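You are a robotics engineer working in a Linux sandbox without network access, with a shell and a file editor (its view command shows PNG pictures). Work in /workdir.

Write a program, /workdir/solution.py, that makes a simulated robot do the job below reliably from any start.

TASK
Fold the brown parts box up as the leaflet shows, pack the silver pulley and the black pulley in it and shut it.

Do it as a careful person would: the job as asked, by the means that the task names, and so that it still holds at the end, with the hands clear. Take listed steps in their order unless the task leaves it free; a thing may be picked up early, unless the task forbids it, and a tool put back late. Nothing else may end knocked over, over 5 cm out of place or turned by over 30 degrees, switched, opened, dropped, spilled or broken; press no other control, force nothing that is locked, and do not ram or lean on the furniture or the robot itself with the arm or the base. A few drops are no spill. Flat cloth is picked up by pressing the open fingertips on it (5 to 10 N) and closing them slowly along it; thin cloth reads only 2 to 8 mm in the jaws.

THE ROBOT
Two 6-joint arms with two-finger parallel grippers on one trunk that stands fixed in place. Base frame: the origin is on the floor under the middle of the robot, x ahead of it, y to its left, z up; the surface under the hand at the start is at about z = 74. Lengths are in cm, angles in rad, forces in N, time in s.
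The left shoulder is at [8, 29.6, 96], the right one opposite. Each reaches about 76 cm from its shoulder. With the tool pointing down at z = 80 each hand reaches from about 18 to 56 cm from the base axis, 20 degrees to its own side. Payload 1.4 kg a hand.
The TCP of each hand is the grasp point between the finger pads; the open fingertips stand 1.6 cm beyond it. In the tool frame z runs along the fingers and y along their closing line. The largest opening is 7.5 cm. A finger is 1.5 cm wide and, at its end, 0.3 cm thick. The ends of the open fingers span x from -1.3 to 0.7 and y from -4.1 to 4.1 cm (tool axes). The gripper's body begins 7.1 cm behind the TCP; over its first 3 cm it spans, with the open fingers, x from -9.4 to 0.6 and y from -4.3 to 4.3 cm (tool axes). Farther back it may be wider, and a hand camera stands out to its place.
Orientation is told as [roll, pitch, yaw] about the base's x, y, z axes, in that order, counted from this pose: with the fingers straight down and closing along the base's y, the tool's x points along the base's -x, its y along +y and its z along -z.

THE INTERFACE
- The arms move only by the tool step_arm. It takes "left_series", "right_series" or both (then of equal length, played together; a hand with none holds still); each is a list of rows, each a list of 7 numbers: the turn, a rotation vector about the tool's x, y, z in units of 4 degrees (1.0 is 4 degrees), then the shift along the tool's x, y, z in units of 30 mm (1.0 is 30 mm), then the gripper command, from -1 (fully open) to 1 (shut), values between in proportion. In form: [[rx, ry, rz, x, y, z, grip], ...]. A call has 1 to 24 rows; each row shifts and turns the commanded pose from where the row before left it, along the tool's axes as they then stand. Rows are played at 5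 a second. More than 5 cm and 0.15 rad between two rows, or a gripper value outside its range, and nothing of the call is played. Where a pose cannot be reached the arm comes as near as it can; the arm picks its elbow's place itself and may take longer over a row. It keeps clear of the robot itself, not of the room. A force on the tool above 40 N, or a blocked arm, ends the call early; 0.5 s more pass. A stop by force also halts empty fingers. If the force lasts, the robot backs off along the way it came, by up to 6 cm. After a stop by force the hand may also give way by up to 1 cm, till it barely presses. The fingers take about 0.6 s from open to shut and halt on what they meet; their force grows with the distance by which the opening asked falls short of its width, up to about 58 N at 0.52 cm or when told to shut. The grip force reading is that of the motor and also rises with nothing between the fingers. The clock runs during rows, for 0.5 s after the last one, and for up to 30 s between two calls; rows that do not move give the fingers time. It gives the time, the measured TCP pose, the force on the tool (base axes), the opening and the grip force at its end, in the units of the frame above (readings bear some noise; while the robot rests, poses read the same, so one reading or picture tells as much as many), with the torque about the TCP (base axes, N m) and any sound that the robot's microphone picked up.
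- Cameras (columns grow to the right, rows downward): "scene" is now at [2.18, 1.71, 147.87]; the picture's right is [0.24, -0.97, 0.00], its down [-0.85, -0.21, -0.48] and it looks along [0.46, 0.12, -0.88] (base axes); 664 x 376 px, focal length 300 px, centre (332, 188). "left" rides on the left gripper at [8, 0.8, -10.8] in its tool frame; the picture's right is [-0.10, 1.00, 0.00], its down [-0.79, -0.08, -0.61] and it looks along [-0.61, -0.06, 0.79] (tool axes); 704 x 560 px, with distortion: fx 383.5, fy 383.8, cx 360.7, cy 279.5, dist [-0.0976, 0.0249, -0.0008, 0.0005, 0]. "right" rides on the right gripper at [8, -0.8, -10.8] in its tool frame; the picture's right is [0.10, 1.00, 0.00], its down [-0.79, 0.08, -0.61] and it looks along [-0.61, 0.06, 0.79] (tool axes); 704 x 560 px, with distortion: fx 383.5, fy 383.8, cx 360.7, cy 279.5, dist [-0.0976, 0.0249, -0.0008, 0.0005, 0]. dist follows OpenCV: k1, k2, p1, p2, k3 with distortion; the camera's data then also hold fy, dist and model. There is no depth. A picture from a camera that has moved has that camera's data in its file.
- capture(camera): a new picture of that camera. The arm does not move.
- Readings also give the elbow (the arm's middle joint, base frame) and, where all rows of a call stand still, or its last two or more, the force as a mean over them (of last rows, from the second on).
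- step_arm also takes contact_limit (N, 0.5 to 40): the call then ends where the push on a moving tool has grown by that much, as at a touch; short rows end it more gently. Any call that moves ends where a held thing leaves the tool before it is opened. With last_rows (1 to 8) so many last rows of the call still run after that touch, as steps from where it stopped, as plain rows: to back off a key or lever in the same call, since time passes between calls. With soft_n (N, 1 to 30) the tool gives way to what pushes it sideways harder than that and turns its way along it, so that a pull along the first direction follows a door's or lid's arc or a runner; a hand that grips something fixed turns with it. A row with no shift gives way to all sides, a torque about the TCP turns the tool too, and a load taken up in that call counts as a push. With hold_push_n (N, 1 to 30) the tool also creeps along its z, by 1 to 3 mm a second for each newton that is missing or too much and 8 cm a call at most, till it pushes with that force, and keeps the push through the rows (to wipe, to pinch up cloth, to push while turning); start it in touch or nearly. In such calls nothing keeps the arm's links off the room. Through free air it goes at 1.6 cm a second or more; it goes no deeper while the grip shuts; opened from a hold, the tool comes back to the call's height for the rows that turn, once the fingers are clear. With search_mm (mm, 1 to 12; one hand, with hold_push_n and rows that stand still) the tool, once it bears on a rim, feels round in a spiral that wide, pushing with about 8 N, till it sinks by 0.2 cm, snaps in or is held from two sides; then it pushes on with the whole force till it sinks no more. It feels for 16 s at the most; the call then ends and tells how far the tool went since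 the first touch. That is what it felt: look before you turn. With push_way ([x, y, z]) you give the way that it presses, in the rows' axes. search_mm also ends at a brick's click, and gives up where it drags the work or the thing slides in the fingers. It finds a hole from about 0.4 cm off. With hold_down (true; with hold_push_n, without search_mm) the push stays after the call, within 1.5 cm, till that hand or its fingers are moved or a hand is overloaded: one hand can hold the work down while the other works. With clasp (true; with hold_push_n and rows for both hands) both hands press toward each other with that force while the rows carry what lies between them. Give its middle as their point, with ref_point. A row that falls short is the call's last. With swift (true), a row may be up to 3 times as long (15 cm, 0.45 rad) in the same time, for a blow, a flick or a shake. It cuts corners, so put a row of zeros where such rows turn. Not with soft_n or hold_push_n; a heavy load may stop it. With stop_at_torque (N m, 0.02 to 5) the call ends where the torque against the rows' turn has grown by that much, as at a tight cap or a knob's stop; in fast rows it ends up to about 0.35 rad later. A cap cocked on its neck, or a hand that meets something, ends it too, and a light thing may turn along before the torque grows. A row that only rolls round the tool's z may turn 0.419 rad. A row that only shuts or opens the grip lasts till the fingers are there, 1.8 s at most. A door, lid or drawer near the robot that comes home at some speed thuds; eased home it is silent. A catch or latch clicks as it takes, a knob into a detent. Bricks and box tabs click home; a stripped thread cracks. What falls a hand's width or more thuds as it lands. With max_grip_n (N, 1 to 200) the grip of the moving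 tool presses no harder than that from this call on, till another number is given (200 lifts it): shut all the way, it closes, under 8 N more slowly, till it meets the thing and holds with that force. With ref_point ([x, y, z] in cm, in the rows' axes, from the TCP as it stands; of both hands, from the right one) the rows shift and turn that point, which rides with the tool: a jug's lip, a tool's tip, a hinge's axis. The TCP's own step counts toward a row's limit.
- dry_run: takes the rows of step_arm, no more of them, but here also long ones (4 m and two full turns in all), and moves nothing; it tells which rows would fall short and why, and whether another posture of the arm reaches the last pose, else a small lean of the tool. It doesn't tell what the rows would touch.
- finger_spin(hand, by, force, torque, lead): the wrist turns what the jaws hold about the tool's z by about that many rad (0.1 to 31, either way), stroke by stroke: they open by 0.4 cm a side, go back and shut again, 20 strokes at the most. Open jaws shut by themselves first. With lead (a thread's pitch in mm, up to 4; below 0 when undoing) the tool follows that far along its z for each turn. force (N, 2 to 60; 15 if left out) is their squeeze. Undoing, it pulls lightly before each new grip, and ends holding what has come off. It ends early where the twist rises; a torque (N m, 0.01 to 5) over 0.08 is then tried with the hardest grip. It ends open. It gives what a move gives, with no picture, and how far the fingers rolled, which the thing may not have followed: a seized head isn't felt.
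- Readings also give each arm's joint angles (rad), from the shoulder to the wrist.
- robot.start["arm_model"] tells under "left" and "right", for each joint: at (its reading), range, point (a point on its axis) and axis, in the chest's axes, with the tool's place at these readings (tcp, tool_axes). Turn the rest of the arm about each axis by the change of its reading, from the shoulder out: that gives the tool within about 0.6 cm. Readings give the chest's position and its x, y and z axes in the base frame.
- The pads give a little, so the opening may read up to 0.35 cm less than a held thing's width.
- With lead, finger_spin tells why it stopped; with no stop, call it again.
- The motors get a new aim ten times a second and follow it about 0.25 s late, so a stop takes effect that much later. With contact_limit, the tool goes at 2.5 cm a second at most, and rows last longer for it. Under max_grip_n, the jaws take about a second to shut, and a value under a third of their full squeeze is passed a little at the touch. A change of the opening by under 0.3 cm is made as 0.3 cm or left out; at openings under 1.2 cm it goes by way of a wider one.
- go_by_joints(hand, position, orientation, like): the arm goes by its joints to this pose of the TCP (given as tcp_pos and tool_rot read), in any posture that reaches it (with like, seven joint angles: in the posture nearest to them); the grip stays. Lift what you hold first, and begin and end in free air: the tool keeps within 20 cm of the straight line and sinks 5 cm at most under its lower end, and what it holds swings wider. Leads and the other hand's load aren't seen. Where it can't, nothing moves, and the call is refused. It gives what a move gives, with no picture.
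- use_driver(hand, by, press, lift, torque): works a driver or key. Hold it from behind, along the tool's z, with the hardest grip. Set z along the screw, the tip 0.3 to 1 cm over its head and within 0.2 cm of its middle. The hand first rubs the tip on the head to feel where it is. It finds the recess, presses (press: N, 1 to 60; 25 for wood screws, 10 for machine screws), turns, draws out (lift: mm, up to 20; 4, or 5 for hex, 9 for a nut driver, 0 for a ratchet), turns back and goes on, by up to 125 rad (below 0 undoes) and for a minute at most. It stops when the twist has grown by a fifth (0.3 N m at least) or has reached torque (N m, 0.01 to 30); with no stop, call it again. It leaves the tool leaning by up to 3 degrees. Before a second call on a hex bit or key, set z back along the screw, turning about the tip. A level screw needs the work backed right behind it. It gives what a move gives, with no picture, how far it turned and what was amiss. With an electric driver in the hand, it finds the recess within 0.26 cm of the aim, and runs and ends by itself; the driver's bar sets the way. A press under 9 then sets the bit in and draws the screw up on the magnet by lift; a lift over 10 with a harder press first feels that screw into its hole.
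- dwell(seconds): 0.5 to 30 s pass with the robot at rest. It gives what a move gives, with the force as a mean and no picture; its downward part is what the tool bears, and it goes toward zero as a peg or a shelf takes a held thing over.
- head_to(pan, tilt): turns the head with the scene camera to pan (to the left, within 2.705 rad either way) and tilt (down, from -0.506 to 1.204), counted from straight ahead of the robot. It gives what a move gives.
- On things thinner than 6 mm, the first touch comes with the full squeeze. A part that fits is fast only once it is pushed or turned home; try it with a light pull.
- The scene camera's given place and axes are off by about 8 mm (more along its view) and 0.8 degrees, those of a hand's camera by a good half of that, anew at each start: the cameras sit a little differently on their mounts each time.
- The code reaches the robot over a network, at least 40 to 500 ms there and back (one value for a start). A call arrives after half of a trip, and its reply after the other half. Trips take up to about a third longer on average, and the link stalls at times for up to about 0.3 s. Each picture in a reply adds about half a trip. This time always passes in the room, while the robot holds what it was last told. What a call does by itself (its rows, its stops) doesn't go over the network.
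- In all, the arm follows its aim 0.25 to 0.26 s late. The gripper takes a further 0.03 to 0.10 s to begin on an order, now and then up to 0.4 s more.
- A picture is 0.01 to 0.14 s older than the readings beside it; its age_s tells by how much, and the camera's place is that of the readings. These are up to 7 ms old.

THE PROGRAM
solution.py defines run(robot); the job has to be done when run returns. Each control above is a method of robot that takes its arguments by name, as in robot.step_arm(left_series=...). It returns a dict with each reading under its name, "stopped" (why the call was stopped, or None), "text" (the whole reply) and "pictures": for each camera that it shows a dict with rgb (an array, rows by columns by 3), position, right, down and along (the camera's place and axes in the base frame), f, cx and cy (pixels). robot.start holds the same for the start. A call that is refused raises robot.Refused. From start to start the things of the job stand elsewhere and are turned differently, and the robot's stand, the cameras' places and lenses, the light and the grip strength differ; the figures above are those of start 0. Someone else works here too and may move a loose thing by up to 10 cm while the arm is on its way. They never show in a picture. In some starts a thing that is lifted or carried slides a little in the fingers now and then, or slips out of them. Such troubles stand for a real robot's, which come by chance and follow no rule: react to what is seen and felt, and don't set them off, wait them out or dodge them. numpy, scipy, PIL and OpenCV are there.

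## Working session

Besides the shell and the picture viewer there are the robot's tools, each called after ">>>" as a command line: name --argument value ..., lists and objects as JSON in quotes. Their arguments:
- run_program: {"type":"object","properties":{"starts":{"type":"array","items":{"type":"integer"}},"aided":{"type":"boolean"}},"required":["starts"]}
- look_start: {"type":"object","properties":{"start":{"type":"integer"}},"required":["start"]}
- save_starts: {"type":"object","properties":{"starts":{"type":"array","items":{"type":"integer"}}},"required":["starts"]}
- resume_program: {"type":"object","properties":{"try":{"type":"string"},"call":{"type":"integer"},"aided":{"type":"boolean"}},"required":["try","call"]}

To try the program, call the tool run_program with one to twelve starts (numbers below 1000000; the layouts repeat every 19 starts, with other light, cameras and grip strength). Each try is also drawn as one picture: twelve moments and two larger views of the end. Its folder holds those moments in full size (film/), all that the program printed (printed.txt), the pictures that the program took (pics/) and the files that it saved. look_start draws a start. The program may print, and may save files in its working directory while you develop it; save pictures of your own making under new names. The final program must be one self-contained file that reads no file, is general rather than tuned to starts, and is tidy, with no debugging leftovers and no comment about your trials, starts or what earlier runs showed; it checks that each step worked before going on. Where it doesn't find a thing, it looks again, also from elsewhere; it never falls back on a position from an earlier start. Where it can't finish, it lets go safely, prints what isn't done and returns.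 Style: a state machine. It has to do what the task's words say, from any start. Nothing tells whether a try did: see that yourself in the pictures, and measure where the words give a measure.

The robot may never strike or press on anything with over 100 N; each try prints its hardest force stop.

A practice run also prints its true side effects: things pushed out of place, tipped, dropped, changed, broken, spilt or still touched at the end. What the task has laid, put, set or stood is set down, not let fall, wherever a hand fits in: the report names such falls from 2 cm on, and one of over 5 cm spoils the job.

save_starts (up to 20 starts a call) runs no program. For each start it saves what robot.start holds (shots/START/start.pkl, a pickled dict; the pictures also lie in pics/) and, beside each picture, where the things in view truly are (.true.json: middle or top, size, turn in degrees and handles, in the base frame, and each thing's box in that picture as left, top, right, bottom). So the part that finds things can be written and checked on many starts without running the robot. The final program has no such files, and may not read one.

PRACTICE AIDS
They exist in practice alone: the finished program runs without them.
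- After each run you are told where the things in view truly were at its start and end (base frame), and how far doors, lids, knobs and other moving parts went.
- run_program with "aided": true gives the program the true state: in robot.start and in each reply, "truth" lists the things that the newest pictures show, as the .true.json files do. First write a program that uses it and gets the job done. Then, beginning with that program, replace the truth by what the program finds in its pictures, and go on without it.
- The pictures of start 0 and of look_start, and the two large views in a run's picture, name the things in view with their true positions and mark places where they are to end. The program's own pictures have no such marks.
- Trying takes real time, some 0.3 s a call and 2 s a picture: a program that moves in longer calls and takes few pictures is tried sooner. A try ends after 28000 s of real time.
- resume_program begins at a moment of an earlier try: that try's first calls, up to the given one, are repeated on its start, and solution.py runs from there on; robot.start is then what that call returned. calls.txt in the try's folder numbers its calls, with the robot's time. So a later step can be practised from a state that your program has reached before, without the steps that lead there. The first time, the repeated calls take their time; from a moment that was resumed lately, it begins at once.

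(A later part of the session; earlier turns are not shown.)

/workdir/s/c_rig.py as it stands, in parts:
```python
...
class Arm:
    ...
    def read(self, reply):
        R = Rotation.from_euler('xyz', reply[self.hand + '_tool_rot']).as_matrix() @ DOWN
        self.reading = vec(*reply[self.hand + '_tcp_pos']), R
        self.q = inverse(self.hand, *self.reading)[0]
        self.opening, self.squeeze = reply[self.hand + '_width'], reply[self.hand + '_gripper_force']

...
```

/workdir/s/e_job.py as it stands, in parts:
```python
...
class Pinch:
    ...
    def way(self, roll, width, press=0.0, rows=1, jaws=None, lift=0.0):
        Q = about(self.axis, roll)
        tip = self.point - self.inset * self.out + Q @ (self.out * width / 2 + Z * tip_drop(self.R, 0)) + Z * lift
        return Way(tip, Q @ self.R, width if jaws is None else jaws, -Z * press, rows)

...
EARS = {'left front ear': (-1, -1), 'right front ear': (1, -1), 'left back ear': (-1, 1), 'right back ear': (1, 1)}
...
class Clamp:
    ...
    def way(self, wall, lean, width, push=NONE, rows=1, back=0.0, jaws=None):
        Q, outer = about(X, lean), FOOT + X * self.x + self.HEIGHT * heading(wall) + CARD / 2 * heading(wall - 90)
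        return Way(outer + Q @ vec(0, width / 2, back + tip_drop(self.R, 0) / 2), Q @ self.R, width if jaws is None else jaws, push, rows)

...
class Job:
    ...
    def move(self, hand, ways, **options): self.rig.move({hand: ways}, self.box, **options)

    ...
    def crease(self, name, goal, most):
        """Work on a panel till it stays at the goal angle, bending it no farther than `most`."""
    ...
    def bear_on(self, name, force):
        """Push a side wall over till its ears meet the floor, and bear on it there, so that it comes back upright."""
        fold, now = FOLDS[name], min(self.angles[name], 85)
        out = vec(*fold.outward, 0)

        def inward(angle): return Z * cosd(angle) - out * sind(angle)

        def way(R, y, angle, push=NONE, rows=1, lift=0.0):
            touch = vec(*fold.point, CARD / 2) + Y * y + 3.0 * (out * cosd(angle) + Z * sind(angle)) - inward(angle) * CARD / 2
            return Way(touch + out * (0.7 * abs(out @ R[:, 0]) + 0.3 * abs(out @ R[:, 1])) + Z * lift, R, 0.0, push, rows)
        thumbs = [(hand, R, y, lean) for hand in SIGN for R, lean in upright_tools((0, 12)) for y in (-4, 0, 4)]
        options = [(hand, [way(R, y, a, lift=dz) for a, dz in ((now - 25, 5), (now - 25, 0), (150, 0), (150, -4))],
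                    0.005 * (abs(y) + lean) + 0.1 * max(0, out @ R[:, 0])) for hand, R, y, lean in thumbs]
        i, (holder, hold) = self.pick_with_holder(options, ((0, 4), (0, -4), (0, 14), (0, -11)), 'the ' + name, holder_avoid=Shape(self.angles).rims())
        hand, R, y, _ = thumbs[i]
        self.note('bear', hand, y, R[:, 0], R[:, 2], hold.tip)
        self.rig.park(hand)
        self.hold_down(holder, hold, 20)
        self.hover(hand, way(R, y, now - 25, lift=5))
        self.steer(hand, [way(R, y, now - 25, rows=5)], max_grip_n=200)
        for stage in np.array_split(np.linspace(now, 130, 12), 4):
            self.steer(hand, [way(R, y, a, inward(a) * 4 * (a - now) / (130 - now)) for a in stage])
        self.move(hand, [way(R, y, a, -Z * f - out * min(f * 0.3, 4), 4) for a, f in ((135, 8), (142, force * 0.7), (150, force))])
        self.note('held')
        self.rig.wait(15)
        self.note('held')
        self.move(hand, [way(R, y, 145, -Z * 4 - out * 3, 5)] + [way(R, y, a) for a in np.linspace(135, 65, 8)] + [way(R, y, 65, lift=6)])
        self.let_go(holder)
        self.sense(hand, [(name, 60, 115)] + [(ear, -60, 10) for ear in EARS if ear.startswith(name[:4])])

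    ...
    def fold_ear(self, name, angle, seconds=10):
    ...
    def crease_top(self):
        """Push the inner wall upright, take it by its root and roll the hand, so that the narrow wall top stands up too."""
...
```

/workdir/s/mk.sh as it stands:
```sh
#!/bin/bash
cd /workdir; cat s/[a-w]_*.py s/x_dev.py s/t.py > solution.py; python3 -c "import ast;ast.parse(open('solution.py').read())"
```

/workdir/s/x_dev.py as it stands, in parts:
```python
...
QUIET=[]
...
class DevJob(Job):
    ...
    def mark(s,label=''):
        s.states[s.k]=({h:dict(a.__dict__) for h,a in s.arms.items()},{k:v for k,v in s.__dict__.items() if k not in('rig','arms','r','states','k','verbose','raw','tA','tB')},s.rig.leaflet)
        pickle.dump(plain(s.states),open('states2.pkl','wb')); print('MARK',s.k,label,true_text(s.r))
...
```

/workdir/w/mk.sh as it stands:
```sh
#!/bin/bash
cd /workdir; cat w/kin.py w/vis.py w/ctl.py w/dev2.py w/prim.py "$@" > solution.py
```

```bash
cd /workdir; cat s/a_kin.py s/b_box.py s/c_rig.py s/x_dev.py
```

```text
import math
from collections import namedtuple
from itertools import product

import cv2
import numpy as np
from scipy.optimize import least_squares
from scipy.spatial.transform import Rotation

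# ---------------------------------------------------------------- geometry helpers

X, Y, Z = np.eye(3)
NONE = np.zeros(3)
DOWN = np.diag([-1., 1., -1.])      # tool axes with the fingers straight down
TABLE = 74.0


def vec(*v): return np.array(v, float)
def unit(v): return np.asarray(v, float) / np.linalg.norm(v)
def sind(a): return math.sin(math.radians(a))
def cosd(a): return math.cos(math.radians(a))
def turn(v): return Rotation.from_rotvec(v).as_matrix()
def rotvec(R): return Rotation.from_matrix(R).as_rotvec()
def about(axis, degrees): return turn(np.asarray(axis, float) * math.radians(degrees))
def rot_x(a): return np.array([[1, 0, 0], [0, math.cos(a), -math.sin(a)], [0, math.sin(a), math.cos(a)]])
def rot_y(a): return np.array([[math.cos(a), 0, math.sin(a)], [0, 1, 0], [-math.sin(a), 0, math.cos(a)]])
def rot_z(a): return np.array([[math.cos(a), -math.sin(a), 0], [math.sin(a), math.cos(a), 0], [0, 0, 1]])


def tool(yaw, pitch=0.0, roll=0.0):
    """Tool axes for angles in degrees, counted from the fingers pointing down."""
    return rot_z(math.radians(yaw)) @ rot_y(math.radians(pitch)) @ rot_x(math.radians(roll)) @ DOWN


class Frame(namedtuple('Frame', 'R p')):
    """Axes and origin of a thing in the base frame."""

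    @classmethod
    def on_table(cls, x, y, yaw): return cls(rot_z(math.radians(yaw)), vec(x, y, TABLE))

    @property
    def yaw(self): return math.degrees(math.atan2(self.R[1, 0], self.R[0, 0]))
    def flat(self): return Frame.on_table(*self.p[:2], self.yaw)
    def out(self, points): return np.asarray(points) @ self.R.T + self.p
    def into(self, points): return (np.asarray(points) - self.p) @ self.R


BASE = Frame(np.eye(3), NONE)

# ---------------------------------------------------------------- arm kinematics

SIGN = {'left': 1, 'right': -1}
OTHER = {'left': 'right', 'right': 'left'}
LOWEST = vec(-2.583, -1.536, 0.035, -1.536, 0.035, -2.059)
HIGHEST = vec(3.019, 2.059, 3.054, 1.536, 3.107, 2.059)
STIFFNESS = vec(80, 80, 80, 10, 10, 10)         # N m per rad
UPPER_ARM, FOREARM, ELBOW_BEND, WRIST = 26.4, math.hypot(24.5, 6), math.atan2(6, 24.5), 7.4
FLANGE_TO_TCP = vec(-4.4, 0, -16.63)
TIP = vec(-0.27, 0, 1.82)                       # end of the fingers in the tool frame
APEX = vec(0.52, 0, 1.5)                        # the corner of a fingertip that the hand camera sees
# Spheres (x, y, z, radius; tool frame) round a hand, and the radii along the forearm and wrist.
HAND = np.array([[-.4, 1, -.39, 1.19], [-4.47, 1.73, -5.44, 1.03], [-2.13, 4.88, -6.69, 1.34], [-6.83, 4.81, -9.3, .3],
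                 [-6.24, 1.21, -17.13, 5.43], [10.12, 1.46, -10.9, .5], [2.35, .47, -12.92, 1.4]])
HAND = np.r_[HAND, HAND * [1, -1, 1, 1]]
RADII = np.r_[HAND[:, 3], 3.5, 3.5, 4.09, 3.37, 3.43]


def shoulder(hand): return vec(6, 30 * SIGN[hand], 96)


def forward(hand, q):
    """TCP, tool axes and the Jacobian of the fingertips for six joint angles."""
    s = SIGN[hand]
    A = rot_z(-s * q[0])
    across, points = A[:, 1], [shoulder(hand), shoulder(hand) + 2 * A[:, 0]]
    for angle, link in ((q[1], (0, 0, UPPER_ARM)), (q[2] - math.pi / 2, (24.5, 0, 6)), (q[3] - math.pi / 2, (0, 0, -WRIST))):
        A = A @ rot_y(angle)
        points.append(points[-1] + A @ link)
    B = A @ rot_x(s * (q[4] - math.pi / 2)) @ rot_z(s * q[5])
    tcp, R = points[4] + B @ FLANGE_TO_TCP, B @ DOWN
    axes = np.array([-s * Z, across, across, across, s * A[:, 0], s * B[:, 2]])
    return tcp, R, np.c_[np.cross(axes, tcp + R @ TIP - np.array(points + points[4:])), axes].T


def inverse(hand, tcp, R):
    """Joint angles, their margin to the limits and the arm's spheres, for one pose or an array of poses."""
    s, A = SIGN[hand], R @ DOWN
    flange = tcp - A @ FLANGE_TO_TCP
    W = flange - shoulder(hand)
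    azimuth = np.arctan2(W[..., 1], W[..., 0])
    c, n = np.cos(azimuth), np.sin(azimuth)
    ahead = c[..., None] * A[..., 0, :] + n[..., None] * A[..., 1, :]
    aside = c[..., None] * A[..., 1, :] - n[..., None] * A[..., 0, :]
    tilt = np.arctan2(ahead[..., 2], A[..., 2, 2])
    r, z = np.hypot(W[..., 0], W[..., 1]) - 2 + WRIST * np.sin(tilt), W[..., 2] + WRIST * np.cos(tilt)
    span = np.hypot(r, z)
    bend = np.arccos(np.clip((span ** 2 - UPPER_ARM ** 2 - FOREARM ** 2) / (2 * UPPER_ARM * FOREARM), -1, 1))
    lift = np.arctan2(r, z) - np.arctan2(FOREARM * np.sin(bend), UPPER_ARM + FOREARM * np.cos(bend))
    q = np.stack([-s * azimuth, lift, bend + ELBOW_BEND, tilt - lift - bend - ELBOW_BEND + math.pi,
                  math.pi / 2 - s * np.arcsin(np.clip(aside[..., 2], -1, 1)), s * np.arctan2(aside[..., 0], aside[..., 1])], -1)
    margin = np.minimum(np.minimum(q - LOWEST, HIGHEST - q).min(-1), (UPPER_ARM + FOREARM - span) / 10)

    def point(r, z): return shoulder(hand) + np.stack([(r + 2) * c, (r + 2) * n, z], -1)
    elbow, wrist = point(UPPER_ARM * np.sin(lift), UPPER_ARM * np.cos(lift)), point(r, z)
    links = np.stack([(elbow + wrist) / 2, (elbow + 3 * wrist) / 4, wrist, (wrist + flange) / 2, flange], -2)
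    return q, margin, np.concatenate([tcp[..., None, :] + np.einsum('...ij,kj->...ki', R, HAND[:, :3]), links], -2)


def gap_to_body(spheres):
    """Clearance to the plate that carries both arms."""
    dx, dz = spheres[..., 0] - 17.6, np.abs(spheres[..., 2] - 83.5) - 2.8
    return (np.hypot(np.maximum(dx, 0), np.maximum(dz, 0)) + np.minimum(np.maximum(dx, dz), 0) - RADII).min(-1)


def gap_between(a, b):
    """Least clearance between two arms, each in any number of postures."""
    a, b = a.reshape(-1, 1, len(RADII), 1, 3), b.reshape(1, -1, 1, len(RADII), 3)
    return float((np.linalg.norm(a - b, axis=-1) - RADII[:, None] - RADII).min())


def gap_to_hand(points, tips, R, widths):
    """Least clearance between some points and the fingers and body of a hand, for an array of poses."""
    x, y, z = np.moveaxis(np.einsum('...ji,...nj->...ni', R, points - tips[..., None, :]), -1, 0)
    aside = np.abs(y) - widths[..., None] / 2
    finger = np.max([z, x - 0.85, (-x - 0.75 + 0.8 * z) / 1.28, -aside, aside - 0.3 + 0.2 * z, -z - 9], 0)
    return np.minimum(finger, np.max([z + 8.9, x - 1, -x - 9.2, np.abs(y) - 4.9], 0)).min(-1)


def tip_drop(R, width):
    """How far the lowest corner of the fingertips lies under their middle."""
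    return 0.7 * abs(R[2, 0]) + (width / 2 + 0.15) * abs(R[2, 1])

# ---------------------------------------------------------------- the box

CARD = 0.3
def _mirror(poly): return [(-x, y) for x, y in poly][::-1]
def _sym(half): return half + _mirror(half)
_side = [(9.15, -7.82), (13.07, -7.82), (13.07, 7.82), (9.15, 7.82)]
_fear = [(9.45, -12.87), (11.88, -12.87), (12.87, -10.85), (12.87, -7.82), (9.45, -7.82)]
_bear = [(9.45, 7.82), (12.87, 7.82), (12.87, 10.5), (11.88, 12.48), (9.45, 12.48)]
_wing = [(8.68, 12.65), (9.3, 12.8), (9.92, 13.24), (10.62, 13.99), (11.24, 14.98), (11.82, 16.1), (11.82, 25.57), (8.68, 26.8)]
# name: parent, point on the crease, crease axis, outline (anticlockwise, on the flat blank)
PANELS = {
    'floor': (None, None, None, _sym([(9.15, -8.16), (9.15, 8.16)])),
    'left side': ('floor', (-9.15, 0), (0, 1), _mirror(_side)),
    'right side': ('floor', (9.15, 0), (0, -1), _side),
    'left front ear': ('left side', (0, -7.82), (-1, 0), _mirror(_fear)),
    'right front ear': ('right side', (0, -7.82), (-1, 0), _fear),
    'left back ear': ('left side', (0, 7.82), (1, 0), _mirror(_bear)),
    'right back ear': ('right side', (0, 7.82), (1, 0), _bear),
    'front wall': ('floor', (0, -8.16), (-1, 0), _sym([(9.3, -12.07), (9.3, -9.2), (9.15, -8.16)])),
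    'wall top': ('front wall', (0, -12.07), (-1, 0), _sym([(8.9, -12.73), (8.9, -12.07)])),
    'inner wall': ('wall top', (0, -12.73), (-1, 0), _sym([(3.25, -16.47), (3.4, -16.77), (6.7, -16.77), (6.85, -16.47), (8.6, -16.47), (8.89, -12.73)])),
    'back wall': ('floor', (0, 8.16), (1, 0), _sym([(9.15, 8.16), (9.15, 12.05)])),
    'lid': ('back wall', (0, 12.05), (1, 0), _sym([(8.68, 12.05), (8.68, 27.34)])),
    'left wing': ('lid', (-8.68, 0), (0, 1), _mirror(_wing)),
    'right wing': ('lid', (8.68, 0), (0, -1), _wing),
    'flap': ('lid', (0, 27.34), (1, 0), _sym([(8.28, 27.34), (7.07, 30.5)])),
}
SLOT = [(3.22, -7.3), (6.87, -7.3), (6.87, -7.73), (3.22, -7.73)]
NAMES = list(PANELS)

PARENT = [NAMES.index(PANELS[name][0]) if name != 'floor' else 0 for name in NAMES]
HINGE = np.array([(0, 0, 0)] + [(*PANELS[name][1], 0) for name in NAMES[1:]], float)
AXIS = np.array([(0, 0, 0)] + [(*PANELS[name][2], 0) for name in NAMES[1:]], float)
CARRIES = np.eye(len(NAMES), dtype=bool)        # [i, j]: crease i moves panel j
for _i in range(1, len(NAMES)):
    CARRIES[:, _i] |= CARRIES[:, PARENT[_i]]


def half_planes(outline):
    hull = cv2.convexHull(np.array(outline, 'f4'))[:, 0].astype(float)
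    normals = [unit([b[1] - a[1], a[0] - b[0]]) for a, b in zip(hull, np.roll(hull, -1, 0))]
    return np.resize([[*n, -n @ a] for n, a in zip(normals, hull)], (8, 3))


BOUNDS = np.array([half_planes(PANELS[name][3]) for name in NAMES])


def outline_points(gap=0.4):
    """Points round each panel: place, way out, panel, and their crease (0 on a cut edge, -1 at a slot)."""
    rows = []
    for i, outline in [(i, PANELS[name][3]) for i, name in enumerate(NAMES)] + [(0, SLOT), (0, _mirror(SLOT))]:
        for a, b in zip(np.array(outline), np.roll(outline, -1, 0)):
            n, count = unit([b[1] - a[1], a[0] - b[0]]), int(np.linalg.norm(b - a) / gap)
            for p in a + np.outer((np.arange(count) + 0.5) / max(count, 1), b - a):
                beside = [j for j in np.nonzero((BOUNDS @ [*(p + 0.03 * n), 1]).max(1) < 0)[0] if j != i]
                rows.append([*p, 0, *n, 0, i, -1 if len(outline) == 4 and abs(p[1] + 7.5) < 0.3 and i == 0 and abs(p[0]) < 7 else max(i, beside[0]) if beside else 0])
    rows = np.array(rows)
    return rows[:, :3], rows[:, 3:6], rows[:, 6].astype(int), rows[:, 7].astype(int)


RIM, RIM_OUT, RIM_PANEL, RIM_CREASE = outline_points()


class Shape:
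    """The box in its own frame, with its creases at given angles."""

    def __init__(self, angles):
        self.angles = np.array([0] + [angles[name] for name in NAMES[1:]], float)
        self.R, self.p = Rotation.from_rotvec(AXIS * np.radians(self.angles)[:, None]).as_matrix(), np.zeros((len(NAMES), 3))
        self.p[0] = Z * CARD / 2
        for i, parent in list(enumerate(PARENT))[1:]:
            self.p[i] = self.p[parent] + self.R[parent] @ (HINGE[i] - self.R[i] @ HINGE[i])
            self.R[i] = self.R[parent] @ self.R[i]

    def frame(self, name): return Frame(self.R[NAMES.index(name)], self.p[NAMES.index(name)])

    def points(self): return np.einsum('nij,nj->ni', self.R[RIM_PANEL], RIM) + self.p[RIM_PANEL]

    def rims(self, without=()):
        """Points round the panels that stand off the mat, but for those that the named creases carry."""
        points = self.points()
        return points[(points[:, 2] > 0.8) & ~CARRIES[[NAMES.index(name) for name in without]].any(0)[RIM_PANEL]][::2]

    def hits(self, eye, rays):
        """How far along each ray the plane of each panel is met within its outline."""
        start, way = np.einsum('ikj,ik->ij', self.R, eye - self.p)[:, None], rays @ self.R
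        far = -start[..., 2] / (way[..., 2] + 1e-12)
        met = (start + far[..., None] * way) * [1, 1, 0] + Z
        return np.where((far > 0) & ((met @ BOUNDS.transpose(0, 2, 1)).max(-1) < 0), far, np.inf)
# ---------------------------------------------------------------- moving the arms

OPEN = 7.5
MOST_GIVE = 0.18        # a joint is never asked to stand farther than this beyond its place, in rad
Way = namedtuple('Way', 'tip R width push rows', defaults=(None, NONE, 1))     # push: force of the fingertips, in N


class Setback(Exception):
    """A step did not go as planned."""


class Arm:
    """One arm: what it was told, what it reads and how its readings differ from the truth."""

    def __init__(self, hand, reply):
        self.hand = hand
        along, right = unit([-8, -0.8 * SIGN[hand], 10.43]), unit([-0.1 * SIGN[hand], 1, 0])
        self.mount = Frame(np.stack([right, np.cross(along, right), along], 1), vec(8, 0.8 * SIGN[hand], -10.8))
        self.eye, self.apex = self.mount, None
        self.offset, self.shift = np.zeros(6), np.zeros(3)
        self.read(reply)
        self.width = self.opening
        self.stand_still()

    def read(self, reply):
        R = Rotation.from_euler('xyz', reply[self.hand + '_tool_rot']).as_matrix() @ DOWN
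        self.reading = vec(*reply[self.hand + '_tcp_pos']), R
        self.q = inverse(self.hand, *self.reading)[0]
        self.opening, self.squeeze = reply[self.hand + '_width'], reply[self.hand + '_gripper_force']

    def stand_still(self):
        self.aim, self.goal, self.push, self.trim, self.in_step = self.reading, self.actual(), NONE, NONE, False

    def actual(self, q=None):
        """Fingertips and tool axes at these joint readings."""
        tcp, R, _ = forward(self.hand, (self.q if q is None else q) + self.offset)
        return tcp + R @ TIP + self.shift, R

    def posture(self, tip, R):
        """Joint readings, margin and spheres of the arm with its fingertips there."""
        q, margin, spheres = inverse(self.hand, tip - self.shift - R @ TIP, R)
        q = q - self.offset
        return q, np.minimum(margin, np.minimum(q - LOWEST, HIGHEST - q).min(-1)), spheres

    def command(self, tip, R, push):
        """The pose to ask for, so that the soft joints exert the push."""
        q = self.posture(tip + self.trim, R)[0]
        give = forward(self.hand, q)[2][:3].T @ push / 100 / STIFFNESS
        return forward(self.hand, q + give / max(1, np.abs(give).max() / MOST_GIVE))[:2]

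    def joints_at(self, picture):
        R = np.array([picture['right'], picture['down'], picture['along']]).T @ self.mount.R.T
        R = Rotation.from_matrix(R).as_matrix()
        return inverse(self.hand, picture['position'] - R @ self.mount.p, R)[0]

    def camera(self, picture):
        tip, R = self.actual(self.joints_at(picture))
        return Frame(R @ self.eye.R, tip + R @ (self.eye.p - TIP))


class Rig:
    """Both arms, moved by fingertip poses."""

    def __init__(self, robot):
        self.robot = robot
        self.arms = {hand: Arm(hand, robot.start) for hand in SIGN}
        self.leaflet = None

    def call(self, name, **arguments):
        try:
            reply = getattr(self.robot, name)(**arguments)
        except self.robot.Refused as refusal:
            raise Setback(f'{name} was refused: {refusal}')
        for arm in self.arms.values():
            if arm.hand + '_tcp_pos' in reply:
                arm.read(reply)
        return reply

    def wait(self, seconds): self.call('dwell', seconds=seconds)

    def room(self, hand, tip, R):
        """How comfortably an arm takes a pose (below 0: not at all), and its spheres."""
        _, margin, spheres = self.arms[hand].posture(tip, R)
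        gap = gap_to_body(spheres)
        if self.leaflet is not None:
            gap = np.minimum(gap, self.leaflet.gap(spheres, RADII).min(-1))
        return np.minimum(margin, gap / 10), spheres

    def move(self, ways, frame=BASE, pace=3.0, **options):
        """Take the fingertips of one or both hands through their ways, given in that frame."""
        tracks = {}
        for hand, path in ways.items():
            arm, tracks[hand] = self.arms[hand], []
            for way in path:
                (tip0, R0), tip, R, push = arm.goal, frame.out(way.tip), frame.R @ way.R, frame.R @ way.push
                spin, width = rotvec(R0.T @ R), arm.width if way.width is None else way.width
                n = math.ceil(max(np.linalg.norm(tip - tip0) / pace, np.linalg.norm(spin) / (0.04 * pace),
                                  np.linalg.norm(push - arm.push) / 3, way.rows) - 1e-6)
                for t in np.arange(1, n + 1) / n:
                    pose = arm.command(tip0 + t * (tip - tip0), R0 @ turn(t * spin), arm.push + t * (push - arm.push))
                    tracks[hand].append((*pose, arm.width + t * (width - arm.width)))
                arm.goal, arm.push, arm.width = (tip, R), push, width
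        self.play(tracks, **options)

    def play(self, tracks, **options):
        """Send lists of commanded poses and openings as rows."""
        count = max(map(len, tracks.values()))
        queue = [{hand: track[min(i, len(track) - 1)] for hand, track in tracks.items()} for i in range(count)]
        while queue:
            series, sources = {hand: [] for hand in queue[0]}, []
            for i, targets in enumerate(queue):
                while len(sources) < 24 and (not sources or sources[-1] != (i, True)):
                    sources.append((i, all([self.add_row(series[hand], self.arms[hand], *targets[hand]) for hand in series])))
            reply = self.call('step_arm', **{hand + '_series': rows for hand, rows in series.items()}, **options)
            if 'left the tool' in reply['text']:
                # A panel has sprung from between the fingers, which makes both arms forget what they were told.
                row = int(reply['text'].split('stopped in row ')[1].split()[0]) if 'stopped in row ' in reply['text'] else len(sources)
                targets, *queue = queue[sources[row - 1][0]:]
                for hand, arm in self.arms.items():
                    if hand in targets or arm.push.any():
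                        self.tell(hand, *targets.get(hand, arm.aim)[:2])
                    else:
                        arm.stand_still()
            elif reply['stopped'] or 'short by' in reply['text'] or 'out of reach' in reply['text']:
                for arm in self.arms.values():
                    arm.stand_still()
                raise Setback(f'the move was cut short ({reply["stopped"] or "out of reach"})')
            else:
                queue = queue[sources[-1][0] + sources[-1][1]:]

    @staticmethod
    def add_row(rows, arm, tcp, R, width):
        """Append the longest row toward a pose and tell whether it gets there."""
        shift, spin = arm.aim[1].T @ (tcp - arm.aim[0]), rotvec(arm.aim[1].T @ R)
        share = 1 / max(1, np.linalg.norm(shift) / 4.5, np.linalg.norm(spin) / 0.14)
        grip = np.clip(1 - 2 * width / OPEN, -1, 1)
        rows.append([float(v) for v in (*spin * share / math.radians(4), *shift * share / 3, grip)])
        arm.aim = arm.aim[0] + arm.aim[1] @ shift * share, arm.aim[1] @ turn(spin * share)
        return share == 1

    def tell(self, hand, tcp, R):
        """Give an arm its pose outright, so that the pose which the next rows count from is known."""
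        self.call('go_by_joints', hand=hand, position=tcp.tolist(), orientation=Rotation.from_matrix(R @ DOWN).as_euler('xyz').tolist())
        self.arms[hand].aim, self.arms[hand].in_step = (tcp, R), True

    def get_in_step(self, hand):
        arm = self.arms[hand]
        q = np.clip(arm.q - vec(0, 0.06, 0, 0, 0, 0), LOWEST + 0.08, HIGHEST - 0.08)
        self.tell(hand, *forward(hand, q)[:2])
        arm.goal, arm.push = arm.actual(q), NONE

    def route(self, hand, start, end, height):
        """Joint readings from one posture to another, arched up to that height over the table."""
        arm = self.arms[hand]
        (tip0, _), (tip1, _) = arm.actual(start), arm.actual(end)
        length = np.linalg.norm(tip1 - tip0) + 10 * np.abs(end - start)[3:].max()
        n, route = max(2, math.ceil(max(length / 2.6, np.abs(end - start).max() / 0.09))), []
        for t in np.arange(1, n + 1) / n:
            q = start + t * (end - start)
            tip = arm.actual(q)[0]
            least = min(max(TABLE + height, min(tip0[2], tip1[2])), tip0[2] + 1.5 * t * length, tip1[2] + 1.5 * (1 - t) * length)
            q[1] -= max(0, least - tip[2]) / np.linalg.norm((tip - shoulder(hand))[:2])
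            route.append(q)
        return route

    def resting(self, hand): return vec(-0.45, -0.1, 1.75, 1.25, math.pi / 2, 0)

    def travel(self, hand, tip, R, width=None, frame=BASE, height=10):
        """Go through free air to a pose, by way of the resting posture where the direct way is tight."""
        self.travel_to_posture(hand, self.arms[hand].posture(frame.out(tip), frame.R @ R)[0], width, height)

    def travel_to_posture(self, hand, end, width=None, height=10):
        arm, other = self.arms[hand], self.arms[OTHER[hand]]
        if not arm.in_step:
            self.get_in_step(hand)
        start, rest = arm.posture(*arm.goal)[0], self.resting(hand)
        beside = inverse(other.hand, *other.aim)[2]

        def ease(route):
            room, spheres = self.room(hand, *map(np.array, zip(*map(arm.actual, route))))
            return min(room.min(), gap_between(spheres, beside) / 10)
        route = self.route(hand, start, end, height)
        if ease(route) < 0.06:
            tucked = [np.r_[q[0], rest[1:4], q[4:]] for q in (start, end)]
            ways = [[start, *via, end] for via in ([tucked[0], tucked[1]], [tucked[0], rest, tucked[1]])]
            route = max([route] + [sum((self.route(hand, a, b, height) for a, b in zip(w, w[1:])), []) for w in ways], key=ease)
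        arm.width = arm.width if width is None else width
        arm.goal, arm.push, arm.trim = arm.actual(end), NONE, NONE
        self.play({hand: [(*forward(hand, q)[:2], arm.width) for q in route]})

    def park(self, hand, height=10):
        arm = self.arms[hand]
        if np.abs(arm.q - self.resting(hand)).max() > 0.1:
            self.travel_to_posture(hand, self.resting(hand), max(arm.width, 1.5), height)

import pickle, glob
np.set_printoptions(precision=2,suppress=True,linewidth=200)
SHORT={'left side':'LS','right side':'RS','left front ear':'LFE','right front ear':'RFE','left back ear':'LBE','right back ear':'RBE','front wall':'FW','wall top':'WT','inner wall':'IW','back wall':'BW','lid':'LID','left wing':'LW','right wing':'RW','flap':'FL'}
QUIET=[]
STD=('clock','left_','right_','chest','head pan','left joints','right joints','stops so far')
def notes(r): return ' | '.join(l for l in r['text'].split('\n') if not l.startswith(STD))
def true_state(r):
    A={}; box=None; P={}
    for t in r.get('truth') or []:
        n=t['name']; m=n[16:].replace('lid ','') if n[16:]!='lid' else 'lid'
        if n=='brown parts box': box=(*t['centre'],t['yaw'],t['tilt'])
        elif m in SHORT: A[m]=t['now']
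        elif 'pulley' in n: P[n.split()[0]]=t['centre']
    return box,A,P
def true_frame(r):
    T={t['name']:t for t in r['truth']}; a=[];b=[]
    for n,k,v in (('','centre',(0,0)),(' left side','pivot',(-9.15,0)),(' right side','pivot',(9.15,0)),(' front wall','pivot',(0,-8.16)),(' back wall','pivot',(0,8.16))):
        n='brown parts box'+n
        if n in T: a.append(complex(*v)); b.append(complex(*T[n][k][:2]))
    if len(a)<2: return None
    a=np.array(a);b=np.array(b); z=np.sum((b-b.mean())*np.conj(a-a.mean())); z/=abs(z); c=b.mean()-z*a.mean()
    return Frame.on_table(c.real,c.imag,math.degrees(np.angle(z)))
def true_text(r):
    box,A,P=true_state(r)
    return ' '.join(f'{SHORT[k]}={A[k]:.0f}' for k in SHORT if k in A and abs(A[k])>1.5 and SHORT[k] not in QUIET)+' B'+str(box).replace(' ','')
class DevJob(Job):
    verbose=False
    def __init__(s,robot,run=None,k=0):
        super().__init__(robot); s.k=k; s.r=robot.start; s.states={}; call=s.rig.call
        def logged(name,**kw):
            try: r=call(name,**kw)
            finally: s.k+=1
            s.r={**s.r,**r}
            if name!='capture' and notes(r) and name!='go_by_joints': print('   NOTE',s.k,notes(r)[:250])
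            if s.verbose and name=='step_arm': s.show(*[h for h in SIGN if h+'_series' in kw])
            return r
        s.rig.call=logged
        if run: s.load(run,k)
    def show(s,*hands):
        for h in hands:
            a=s.arms[h]; tip,R=a.actual()
            print(' ',s.k,h[0],'to',s.box.into(a.goal[0]),'err',(tip-a.goal[0])@s.box.R,(np.degrees(rotvec(R@a.goal[1].T))@s.box.R).round(1),'w%.1f g%.1f'%(a.opening,a.squeeze),true_text(s.r))
    def mark(s,label=''):
        s.states[s.k]=({h:dict(a.__dict__) for h,a in s.arms.items()},{k:v for k,v in s.__dict__.items() if k not in('rig','arms','r','states','k','verbose','raw','tA','tB')},s.rig.leaflet)
        pickle.dump(plain(s.states),open('states2.pkl','wb')); print('MARK',s.k,label,true_text(s.r))
    def load(s,run,k):
        A,D,s.rig.leaflet=unplain(pickle.load(open(glob.glob(f'/workdir/runs/{run}*/states2.pkl')[0],'rb')))[k]; s.__dict__.update(D)
        for h in A: s.arms[h].__dict__.update({'trim':NONE,**A[h]})
    def load_old(s,run,k):
        A,bp,bR=pickle.load(open(f'/workdir/runs/{run}/states.pkl','rb'))[k]; s.k=k
        for h,o in A.items():
            a=s.arms[h]; a.offset,a.shift,a.apex,a.eye=o['offset'],o['shift'],o['apex'],Frame(o['cam_R'],o['cam_t']); a.stand_still()
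    def note(s,*a): print(s.k,*[round(float(v),2) if isinstance(v,float) else v for v in a],true_text(s.r) if a[0]=='held' else '')
    trust=True
    def view(s,camera):
        v=super().view(camera); s.raw.append(dict(cam=camera,pic=dict(s.r['pictures'][camera]),eye=v.camera)); s.tA.update(true_state(s.r)[1]); s.tB=true_frame(s.r) or s.tB
        return v
    raw=[]; tA={}; tB=None
    def sense(s,hand=None,changed=()):
        s.raw=[]; s.tA={}; before=(s.box,dict(s.angles))
        try: views=super().sense(hand,changed)
        finally: pickle.dump(plain(dict(raw=s.raw,before=before,changed=changed,box=s.tB,angles=s.tA)),open(f'sense_{s.k:03d}.pkl','wb'))
        bad={k:(s.angles[k],v) for k,v in s.tA.items() if abs(s.angles[k]-v)>3.5 and k not in('wall top','inner wall')}
        if 'wall top' in s.tA and 'inner wall' in s.tA and abs(s.angle('inner wall')-s.tA['wall top']-s.tA['inner wall'])>4: bad.update({k:(s.angles[k],s.tA[k]) for k in('wall top','inner wall')})
        sh=Shape(s.angles); ag=[v.agreement(sh)[0] for v in views]
        if bad or changed or s.verbose or ag[0].mean()<0.3: print('  see',s.k,hand,(s.tB.into(s.box.p) if s.tB else None),' '.join('%d/%.2f'%(len(a),a.mean()) for a in ag if len(a)),*[f'{SHORT[n]}={s.angles[n]:.0f}' for n,_,_ in changed],*[f'BAD {SHORT[k]} {a:.0f} true {b:.0f}' for k,(a,b) in bad.items()])
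        if s.trust:
            if 'wall top' in s.tA and 'inner wall' in s.tA and abs(s.angles['wall top']-s.tA['wall top'])>7: s.angles.update({k:s.tA[k] for k in('wall top','inner wall')}); bad.pop('wall top',0); bad.pop('inner wall',0)
            for k,(a,b) in bad.items():
                if abs(a-b)>7: s.angles[k]=b
        return views
    def truth(s):
        s.rig.call('capture',camera='scene'); s.box=true_frame(s.r) or s.box; s.angles.update(true_state(s.r)[1])
    def set_scene(s):
        s.scene=None; s.truth(); v=s.view('scene'); v.play=vec(.015,.015,.06,1.5,1.5,1); fit_box([v],s.angles,dict.fromkeys(s.angles,0.01),(24,12,6,3,2))
        s.scene=Frame(s.box.R@v.box.R.T@v.camera.R,s.box.out(v.box.into(v.camera.p)))
def plain(o):
    if isinstance(o,tuple) and hasattr(o,'_fields'): return ('@nt',type(o).__name__,[plain(v) for v in o])
    if isinstance(o,dict): return {k:plain(v) for k,v in o.items()}
    if isinstance(o,(list,tuple)): return type(o)(plain(v) for v in o)
    return o
def unplain(o):
    if isinstance(o,tuple) and len(o)==3 and isinstance(o[0],str) and o[0]=='@nt': return globals()[o[1]](*[unplain(v) for v in o[2]])
    if isinstance(o,dict): return {k:unplain(v) for k,v in o.items()}
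    if isinstance(o,(list,tuple)): return type(o)(unplain(v) for v in o)
    return o
```

```bash
cd /workdir; ls runs/086_start6 runs/086_start6/film; tail -8 runs/086_start6/calls.txt | cut -c1-400; cat w/off.py
```

```text
runs/086_start6:
calls.txt
film
film.png
pics
printed.txt
sense_215.pkl
sense_226.pkl
sense_232.pkl
sense_243.pkl
sense_249.pkl
solution.py
states2.pkl

runs/086_start6/film:
00_581s.png
01_582s.png
02_582s.png
03_582s.png
04_602s.png
05_635s.png
06_635s.png
07_654s.png
08_688s.png
09_688s.png
10_710s.png
11_720s.png
248 709.3 s capture
249 709.6 s capture
250 711.6 s step_arm
251 712.9 s step_arm
252 714.1 s step_arm
253 715.5 s step_arm
254 716.7 s step_arm
255 719.8 s step_arm
import sys,glob,pickle,time
src=''.join(open(f).read() for f in sorted(glob.glob('/workdir/s/[a-x]_*.py')))
exec(src)
def loadv(f):
    d=unplain(pickle.load(open(f,'rb'))); p=d['pic']
    cam=d['eye'] or Frame(np.array([p['right'],p['down'],p['along']]).T,p['position'])
    return View(p,cam,d['box']),d
def draw(v,angles,sc=1):
    im=cv2.resize(v.rgb,None,fx=sc,fy=sc,interpolation=cv2.INTER_CUBIC); sh=Shape(angles); e=v.edges(sh)
    if not len(e.panel): return im
    _,st,cl=v.answers(e,2 if v.close else 1)
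    for p,s,c,b,g in zip(e.pixels,st.max(1),cl,e.bare,e.sign):
        col=(0,0,255) if not c else (255,0,0) if s<0.035 else (0,255,0) if b else (255,255,0) if g==1 else (0,255,255) if g<0 else (255,255,255)
        cv2.circle(im,tuple(np.round(((p+.5)*sc-.5)*16).astype(int).tolist()),int(14 if sc==1 else 20),col,-1,cv2.LINE_AA,4)
    return im
def mont(ims,cols,out='/workdir/w/a.png'):
    H=max(i.shape[0] for i in ims);W=max(i.shape[1] for i in ims); o=np.zeros((H*((len(ims)+cols-1)//cols),W*cols,3),'u1')
    for k,i in enumerate(ims): o[k//cols*H:k//cols*H+i.shape[0],k%cols*W:k%cols*W+i.shape[1]]=i
    cv2.imwrite(out,o[...,::-1])
def ang(A): return ' '.join(f'{SHORT[k]}={A[k]:.1f}' for k in A if abs(A[k])>1.5)
def loads(f):
    d=unplain(pickle.load(open(f,'rb'))); box=d['before'][0].flat()
    return [View(r['pic'],r['eye'],box) for r in d['raw']],d
class Fake:
    class Refused(Exception): pass
    def __init__(s): s.start=pickle.load(open('/workdir/shots/6/start.pkl','rb'))
def job(run,k):
    j=DevJob(Fake(),run,k); return j
```

View /workdir/runs/086_start6/film.png

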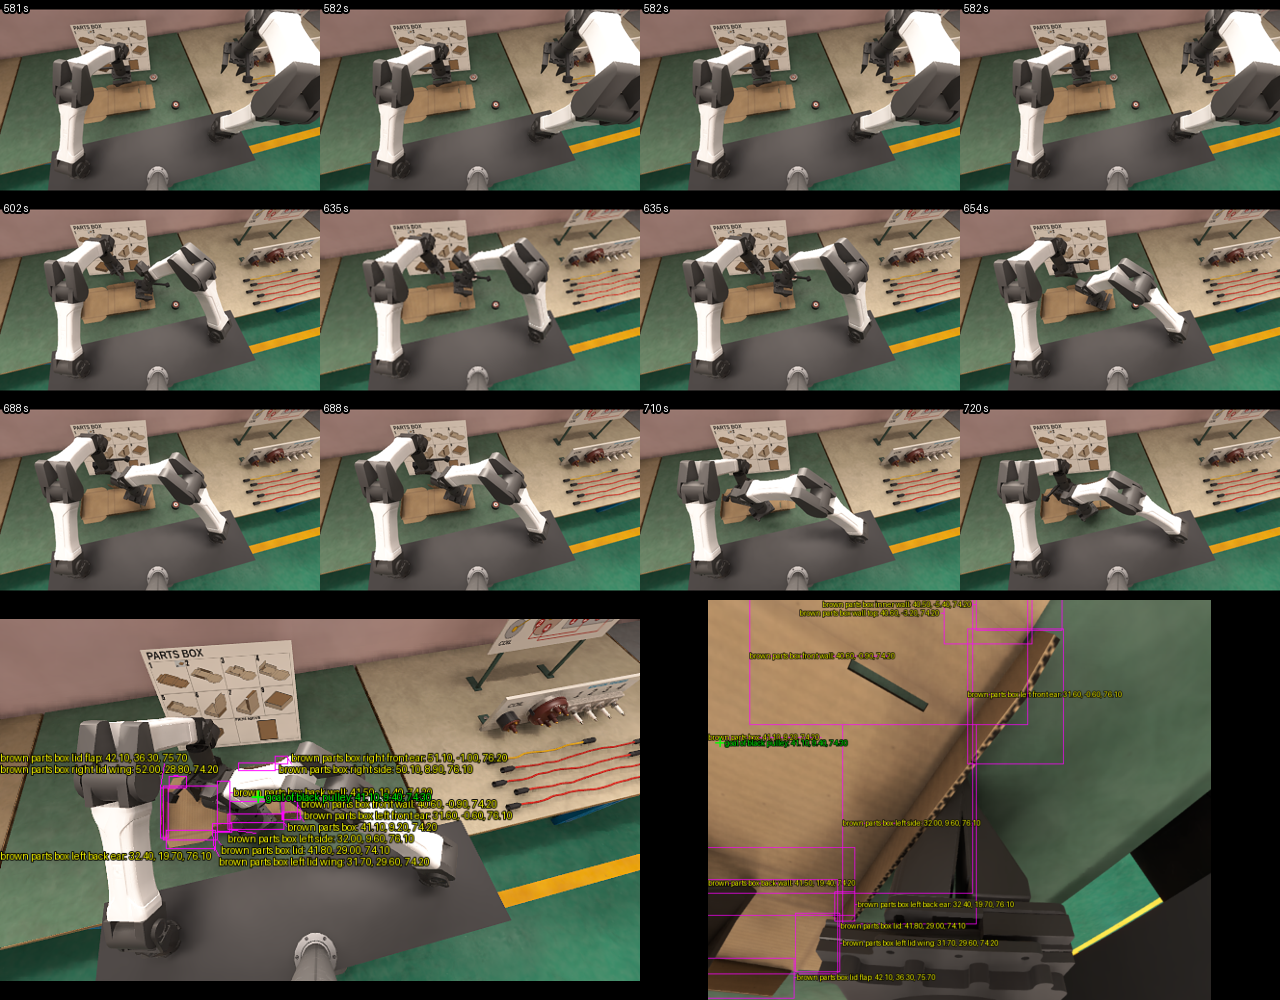

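```bash
cd /workdir; python3 - <<'E'
import re
s=open('s/e_job.py').read()
s=s.replace("""        self.move(hand, [way(R, y, a, -Z * f - out * min(f * 0.3, 4), 4) for a, f in ((135, 8), (142, force * 0.7), (150, force))])
""","""        for a, f, slant in ((133, 8, 0.6), (138, 14, 0.5), (144, force * 0.85, 0.4), (150, force, 0.3)):
            self.move(hand, [way(R, y, a, -(Z + out * slant) * f, 4)])
""")
open('s/e_job.py','w').write(s)
E
cat > s/t.py <<'E'
def run(robot):
    j=DevJob(robot,'086',243); QUIET[:]='FL','RS','RBE'
    j.verbose=True
    j.bear_on('left side',20); j.mark('ls')
E
sh s/mk.sh
```

```text
(no output)
```

>>> resume_program --try "086_start6" --call 243 --aided true

```text
start 6: the program ran to its end; ended at 745 s after 20 calls; force stops 0; side effects: none; picture: runs/087_start6/film.png
truly, at the start (base frame, cm): brown parts box middle [34.8, 3.3, 74.1], turned -19.0 degrees; silver pulley middle [51.8, -10.0, 75.3], turned 134.0 degrees; brown parts box inside top [34.9, 3.5, 74.3], turned -19.0 degrees; black pulley middle [29.3, -18.9, 75.3], turned 109.0 degrees; brown parts box left back ear middle [27.6, 16.4, 74.1], turned to 0.0 degrees (shut 90.0, open 0.0); brown parts box back wall middle [38.1, 12.9, 74.1], turned to -0.0 degrees (shut 90.0, open 0.0); brown parts box left side middle [24.3, 6.9, 74.1], turned to 0.0 degrees (shut 90.0, open 0.0); brown parts box left lid wing middle [31.7, 25.5, 74.1], turned to 0.0 degrees (shut 90.0, open 0.0); brown parts box lid middle [41.2, 22.0, 74.1], turned to 0.0 degrees (shut 90.0, open 0.0); brown parts box inner wall middle [30.1, -10.5, 74.1], turned to 0.0 degrees (shut 90.0, open 0.0); brown parts box right back ear middle [48.6, 9.3, 74.1], turned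 to 0.0 degrees (shut 90.0, open 0.0); brown parts box left front ear middle [21.0, -2.8, 74.1], turned to 0.0 degrees (shut 90.0, open 0.0); brown parts box wall top middle [30.8, -8.4, 74.1], turned to 0.0 degrees (shut 90.0, open 0.0); brown parts box front wall middle [31.6, -6.3, 74.1], turned to -0.0 degrees (shut 90.0, open 0.0); brown parts box right side middle [45.3, -0.3, 74.1], turned to 0.0 degrees (shut 90.0, open 0.0); brown parts box right lid wing middle [50.9, 19.0, 74.1], turned to 0.0 degrees (shut 90.0, open 0.0)
truly, at the end (base frame, cm): brown parts box middle [40.4, 9.2, 74.2], turned -4.0 degrees; silver pulley middle [51.8, -10.0, 75.3], turned 134.0 degrees; brown parts box inside top [40.4, 9.4, 74.3], turned -4.0 degrees; black pulley middle [29.3, -18.9, 75.3], turned 109.0 degrees; brown parts box left side middle [31.4, 9.8, 76.1], turned to 94.7 degrees (shut 90.0, open 0.0); brown parts box left front ear middle [29.4, 0.1, 76.2], turned to -36.5 degrees (shut 90.0, open 0.0); brown parts box back wall middle [41.0, 19.3, 74.2], turned to -0.0 degrees (shut 90.0, open 0.0); brown parts box lid middle [41.6, 28.9, 74.1], turned to 0.0 degrees (shut 90.0, open 0.0); brown parts box right back ear middle [51.3, 18.2, 76.1], turned to -35.4 degrees (shut 90.0, open 0.0); brown parts box left back ear middle [30.7, 19.5, 76.2], turned to -36.7 degrees (shut 90.0, open 0.0); brown parts box right lid wing middle [51.8, 28.5, 74.2], turned to 0.1 degrees (shut 90.0, open 0.0); brown parts box lid flap middle [42.1, 36.3, 75.7], turned to 100.2 degrees (shut 90.0, open 0.0); brown parts box left lid wing middle [31.5, 29.8, 74.2], turned to 0.1 degrees (shut 90.0, open 0.0); brown parts box front wall middle [39.8, -0.9, 74.2], turned to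 -0.0 degrees (shut 90.0, open 0.0); brown parts box wall top middle [39.6, -3.2, 74.1], turned to 0.0 degrees (shut 90.0, open 0.0); brown parts box right side middle [49.4, 8.7, 76.1], turned to 92.6 degrees (shut 90.0, open 0.0)
truly, parts that move: brown parts box left back ear turns from 90 (shut) to 0 (open) degrees: 0 at the start, -71.7 to 0 on the way, -36.7 at the end; brown parts box back wall turns from 90 (shut) to 0 (open) degrees: -0 at the start, -0.4 to -0 on the way, -0 at the end; brown parts box left side turns from 90 (shut) to 0 (open) degrees: 0 at the start, 0 to 160.4 on the way, 94.7 at the end; brown parts box left lid wing turns from 90 (shut) to 0 (open) degrees: 0 at the start, 0 to 0.1 on the way, 0.1 at the end; brown parts box lid turns from 90 (shut) to 0 (open) degrees: 0 at the start, 0 to 0 on the way, 0 at the end; brown parts box inner wall turns from 90 (shut) to 0 (open) degrees: 0 at the start, 0 to 0 on the way, 0 at the end; brown parts box right back ear turns from 90 (shut) to 0 (open) degrees: 0 at the start, -70.6 to 0 on the way, -35.4 at the end; brown parts box left front ear turns from 90 (shut) to 0 (open) degrees: 0 at the start, -71.2 to 0 on the way, -36.5 at the end
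243 pair the left side 0.27 0.27 0.29 
243 bear right -4 [ 0.5  -0.87  0.  ] [ 0.  0. -1.] [ 0.   14.    0.45] 
  244 r to [ -8.22 -51.5   25.9 ] err [ 0.13 -0.08 -0.08] [-0.1 -0.1  0.5] w7.5 g0.0 LS=82 RFE=-35 B(40.4,9.2,74.2,-4.0,0)
  245 l to [ 0.   14.    7.45] err [ 0.08 -0.16  0.55] [-0.4 -0.7  0. ] w7.5 g0.1 LS=82 RFE=-35 B(40.4,9.2,74.2,-4.0,0)
  246 l to [ 0.   14.    0.45] err [ 0.33 -0.32 -0.4 ] [-0.6 -0.9  0.1] w7.5 g0.1 LS=82 RFE=-35 B(40.4,9.2,74.1,-4.0,0)
  247 r to [-11.53  -4.     7.57] err [ 0.18 -0.13  0.16] [-0.1  0.  -0.5] w0.0 g44.6 LS=82 B(40.4,9.2,74.1,-4.0,0)
  see 249 right [-0.19  0.08 -0.  ] 345/0.47 242/0.64 BAD FL 95 true 100 BAD RS 97 true 93
  250 r to [-11.53  -4.     2.57] err [0.2  0.13 0.29] [0.4 0.1 0.1] w0.0 g44.1 LS=82 B(40.4,9.2,74.1,-4.0,0)
  251 r to [-9.88 -4.    3.15] err [-0.15  0.11 -0.08] [ 0.3 -0.2  0.1] w0.0 g44.6 LS=86 B(40.4,9.2,74.1,-4.0,0)
  252 r to [-9.2 -4.   3.1] err [ 0.01  0.04 -0.06] [ 0.4 -0.3  0.1] w0.0 g44.9 LS=98 B(40.4,9.2,74.1,-4.0,0)
  253 r to [-8.54 -4.    2.89] err [0.07 0.05 0.04] [ 0.5 -0.5 -0.1] w0.0 g43.8 LS=111 B(40.4,9.2,74.1,-4.0,0)
  254 r to [-7.95 -4.    2.54] err [0.14 0.02 0.  ] [ 0.6 -0.6 -0. ] w0.0 g44.2 LS=126 B(40.4,9.2,74.1,-4.0,0)
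  255 r to [-7.82 -4.    2.45] err [ 0.4   0.02 -0.28] [ 0.5 -1.2 -0.3] w0.0 g44.6 LS=136 LBE=-2 B(40.4,9.2,74.1,-4.0,0)
  256 r to [-7.63 -4.    2.27] err [ 0.41 -0.08 -0.37] [ 0.4 -1.5 -0.2] w0.0 g44.6 LS=140 LFE=-6 LBE=-7 B(40.4,9.2,74.1,-4.0,0)
  257 r to [-7.42 -4.    2.03] err [ 0.27 -0.1  -0.3 ] [ 0.3 -1.5 -0. ] w0.0 g44.3 LS=143 LFE=-13 LBE=-13 B(40.4,9.2,74.1,-4.0,0)
  258 r to [-7.24 -4.    1.78] err [ 0.15 -0.07 -0.26] [ 0.  -1.3  0.1] w0.0 g44.3 LS=146 LFE=-20 LBE=-20 B(40.4,9.2,74.1,-4.0,0)
258 held LS=146 LFE=-20 LBE=-20 B(40.4,9.2,74.1,-4.0,0)
259 held LS=160 LFE=-71 LBE=-72 B(40.4,9.2,74.1,-4.0,0)
  260 r to [-11.16  -4.     8.81] err [-0.2  -0.53 -0.47] [-0.4  0.4  0.2] w0.0 g44.1 LS=95 LFE=-36 LBE=-37 B(40.4,9.2,74.1,-4.0,0)
  261 l to [ 0.33 14.45  7.43] err [-0.06  0.04 -0.34] [-0.1  0.1  0. ] w7.5 g0.0 LS=95 LFE=-36 LBE=-37 B(40.4,9.2,74.2,-4.0,0)
  see 263 right [-0.52  0.01  0.03] 345/0.43 283/0.48 LS=68 LFE=4 LBE=-4 BAD LS 68 true 95 BAD LFE 4 true -36 BAD LBE -4 true -37 BAD FL 95 true 100 BAD RS 97 true 93
MARK 263 ls LS=95 LFE=-36 LBE=-37 B(40.4,9.2,74.2,-4.0,0)
```

```bash
cd /workdir; cat > s/t.py <<'E'
def run(robot):
    j=DevJob(robot,'087',263); QUIET[:]='FL',
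    for name in EARS: j.fold_ear(name,140); j.mark(name)
    j.crease('inner wall',33,100)
    j.crease_top(); j.mark('top')
    j.crease('front wall',30,80)
E
sh s/mk.sh
```

```text
(no output)
```

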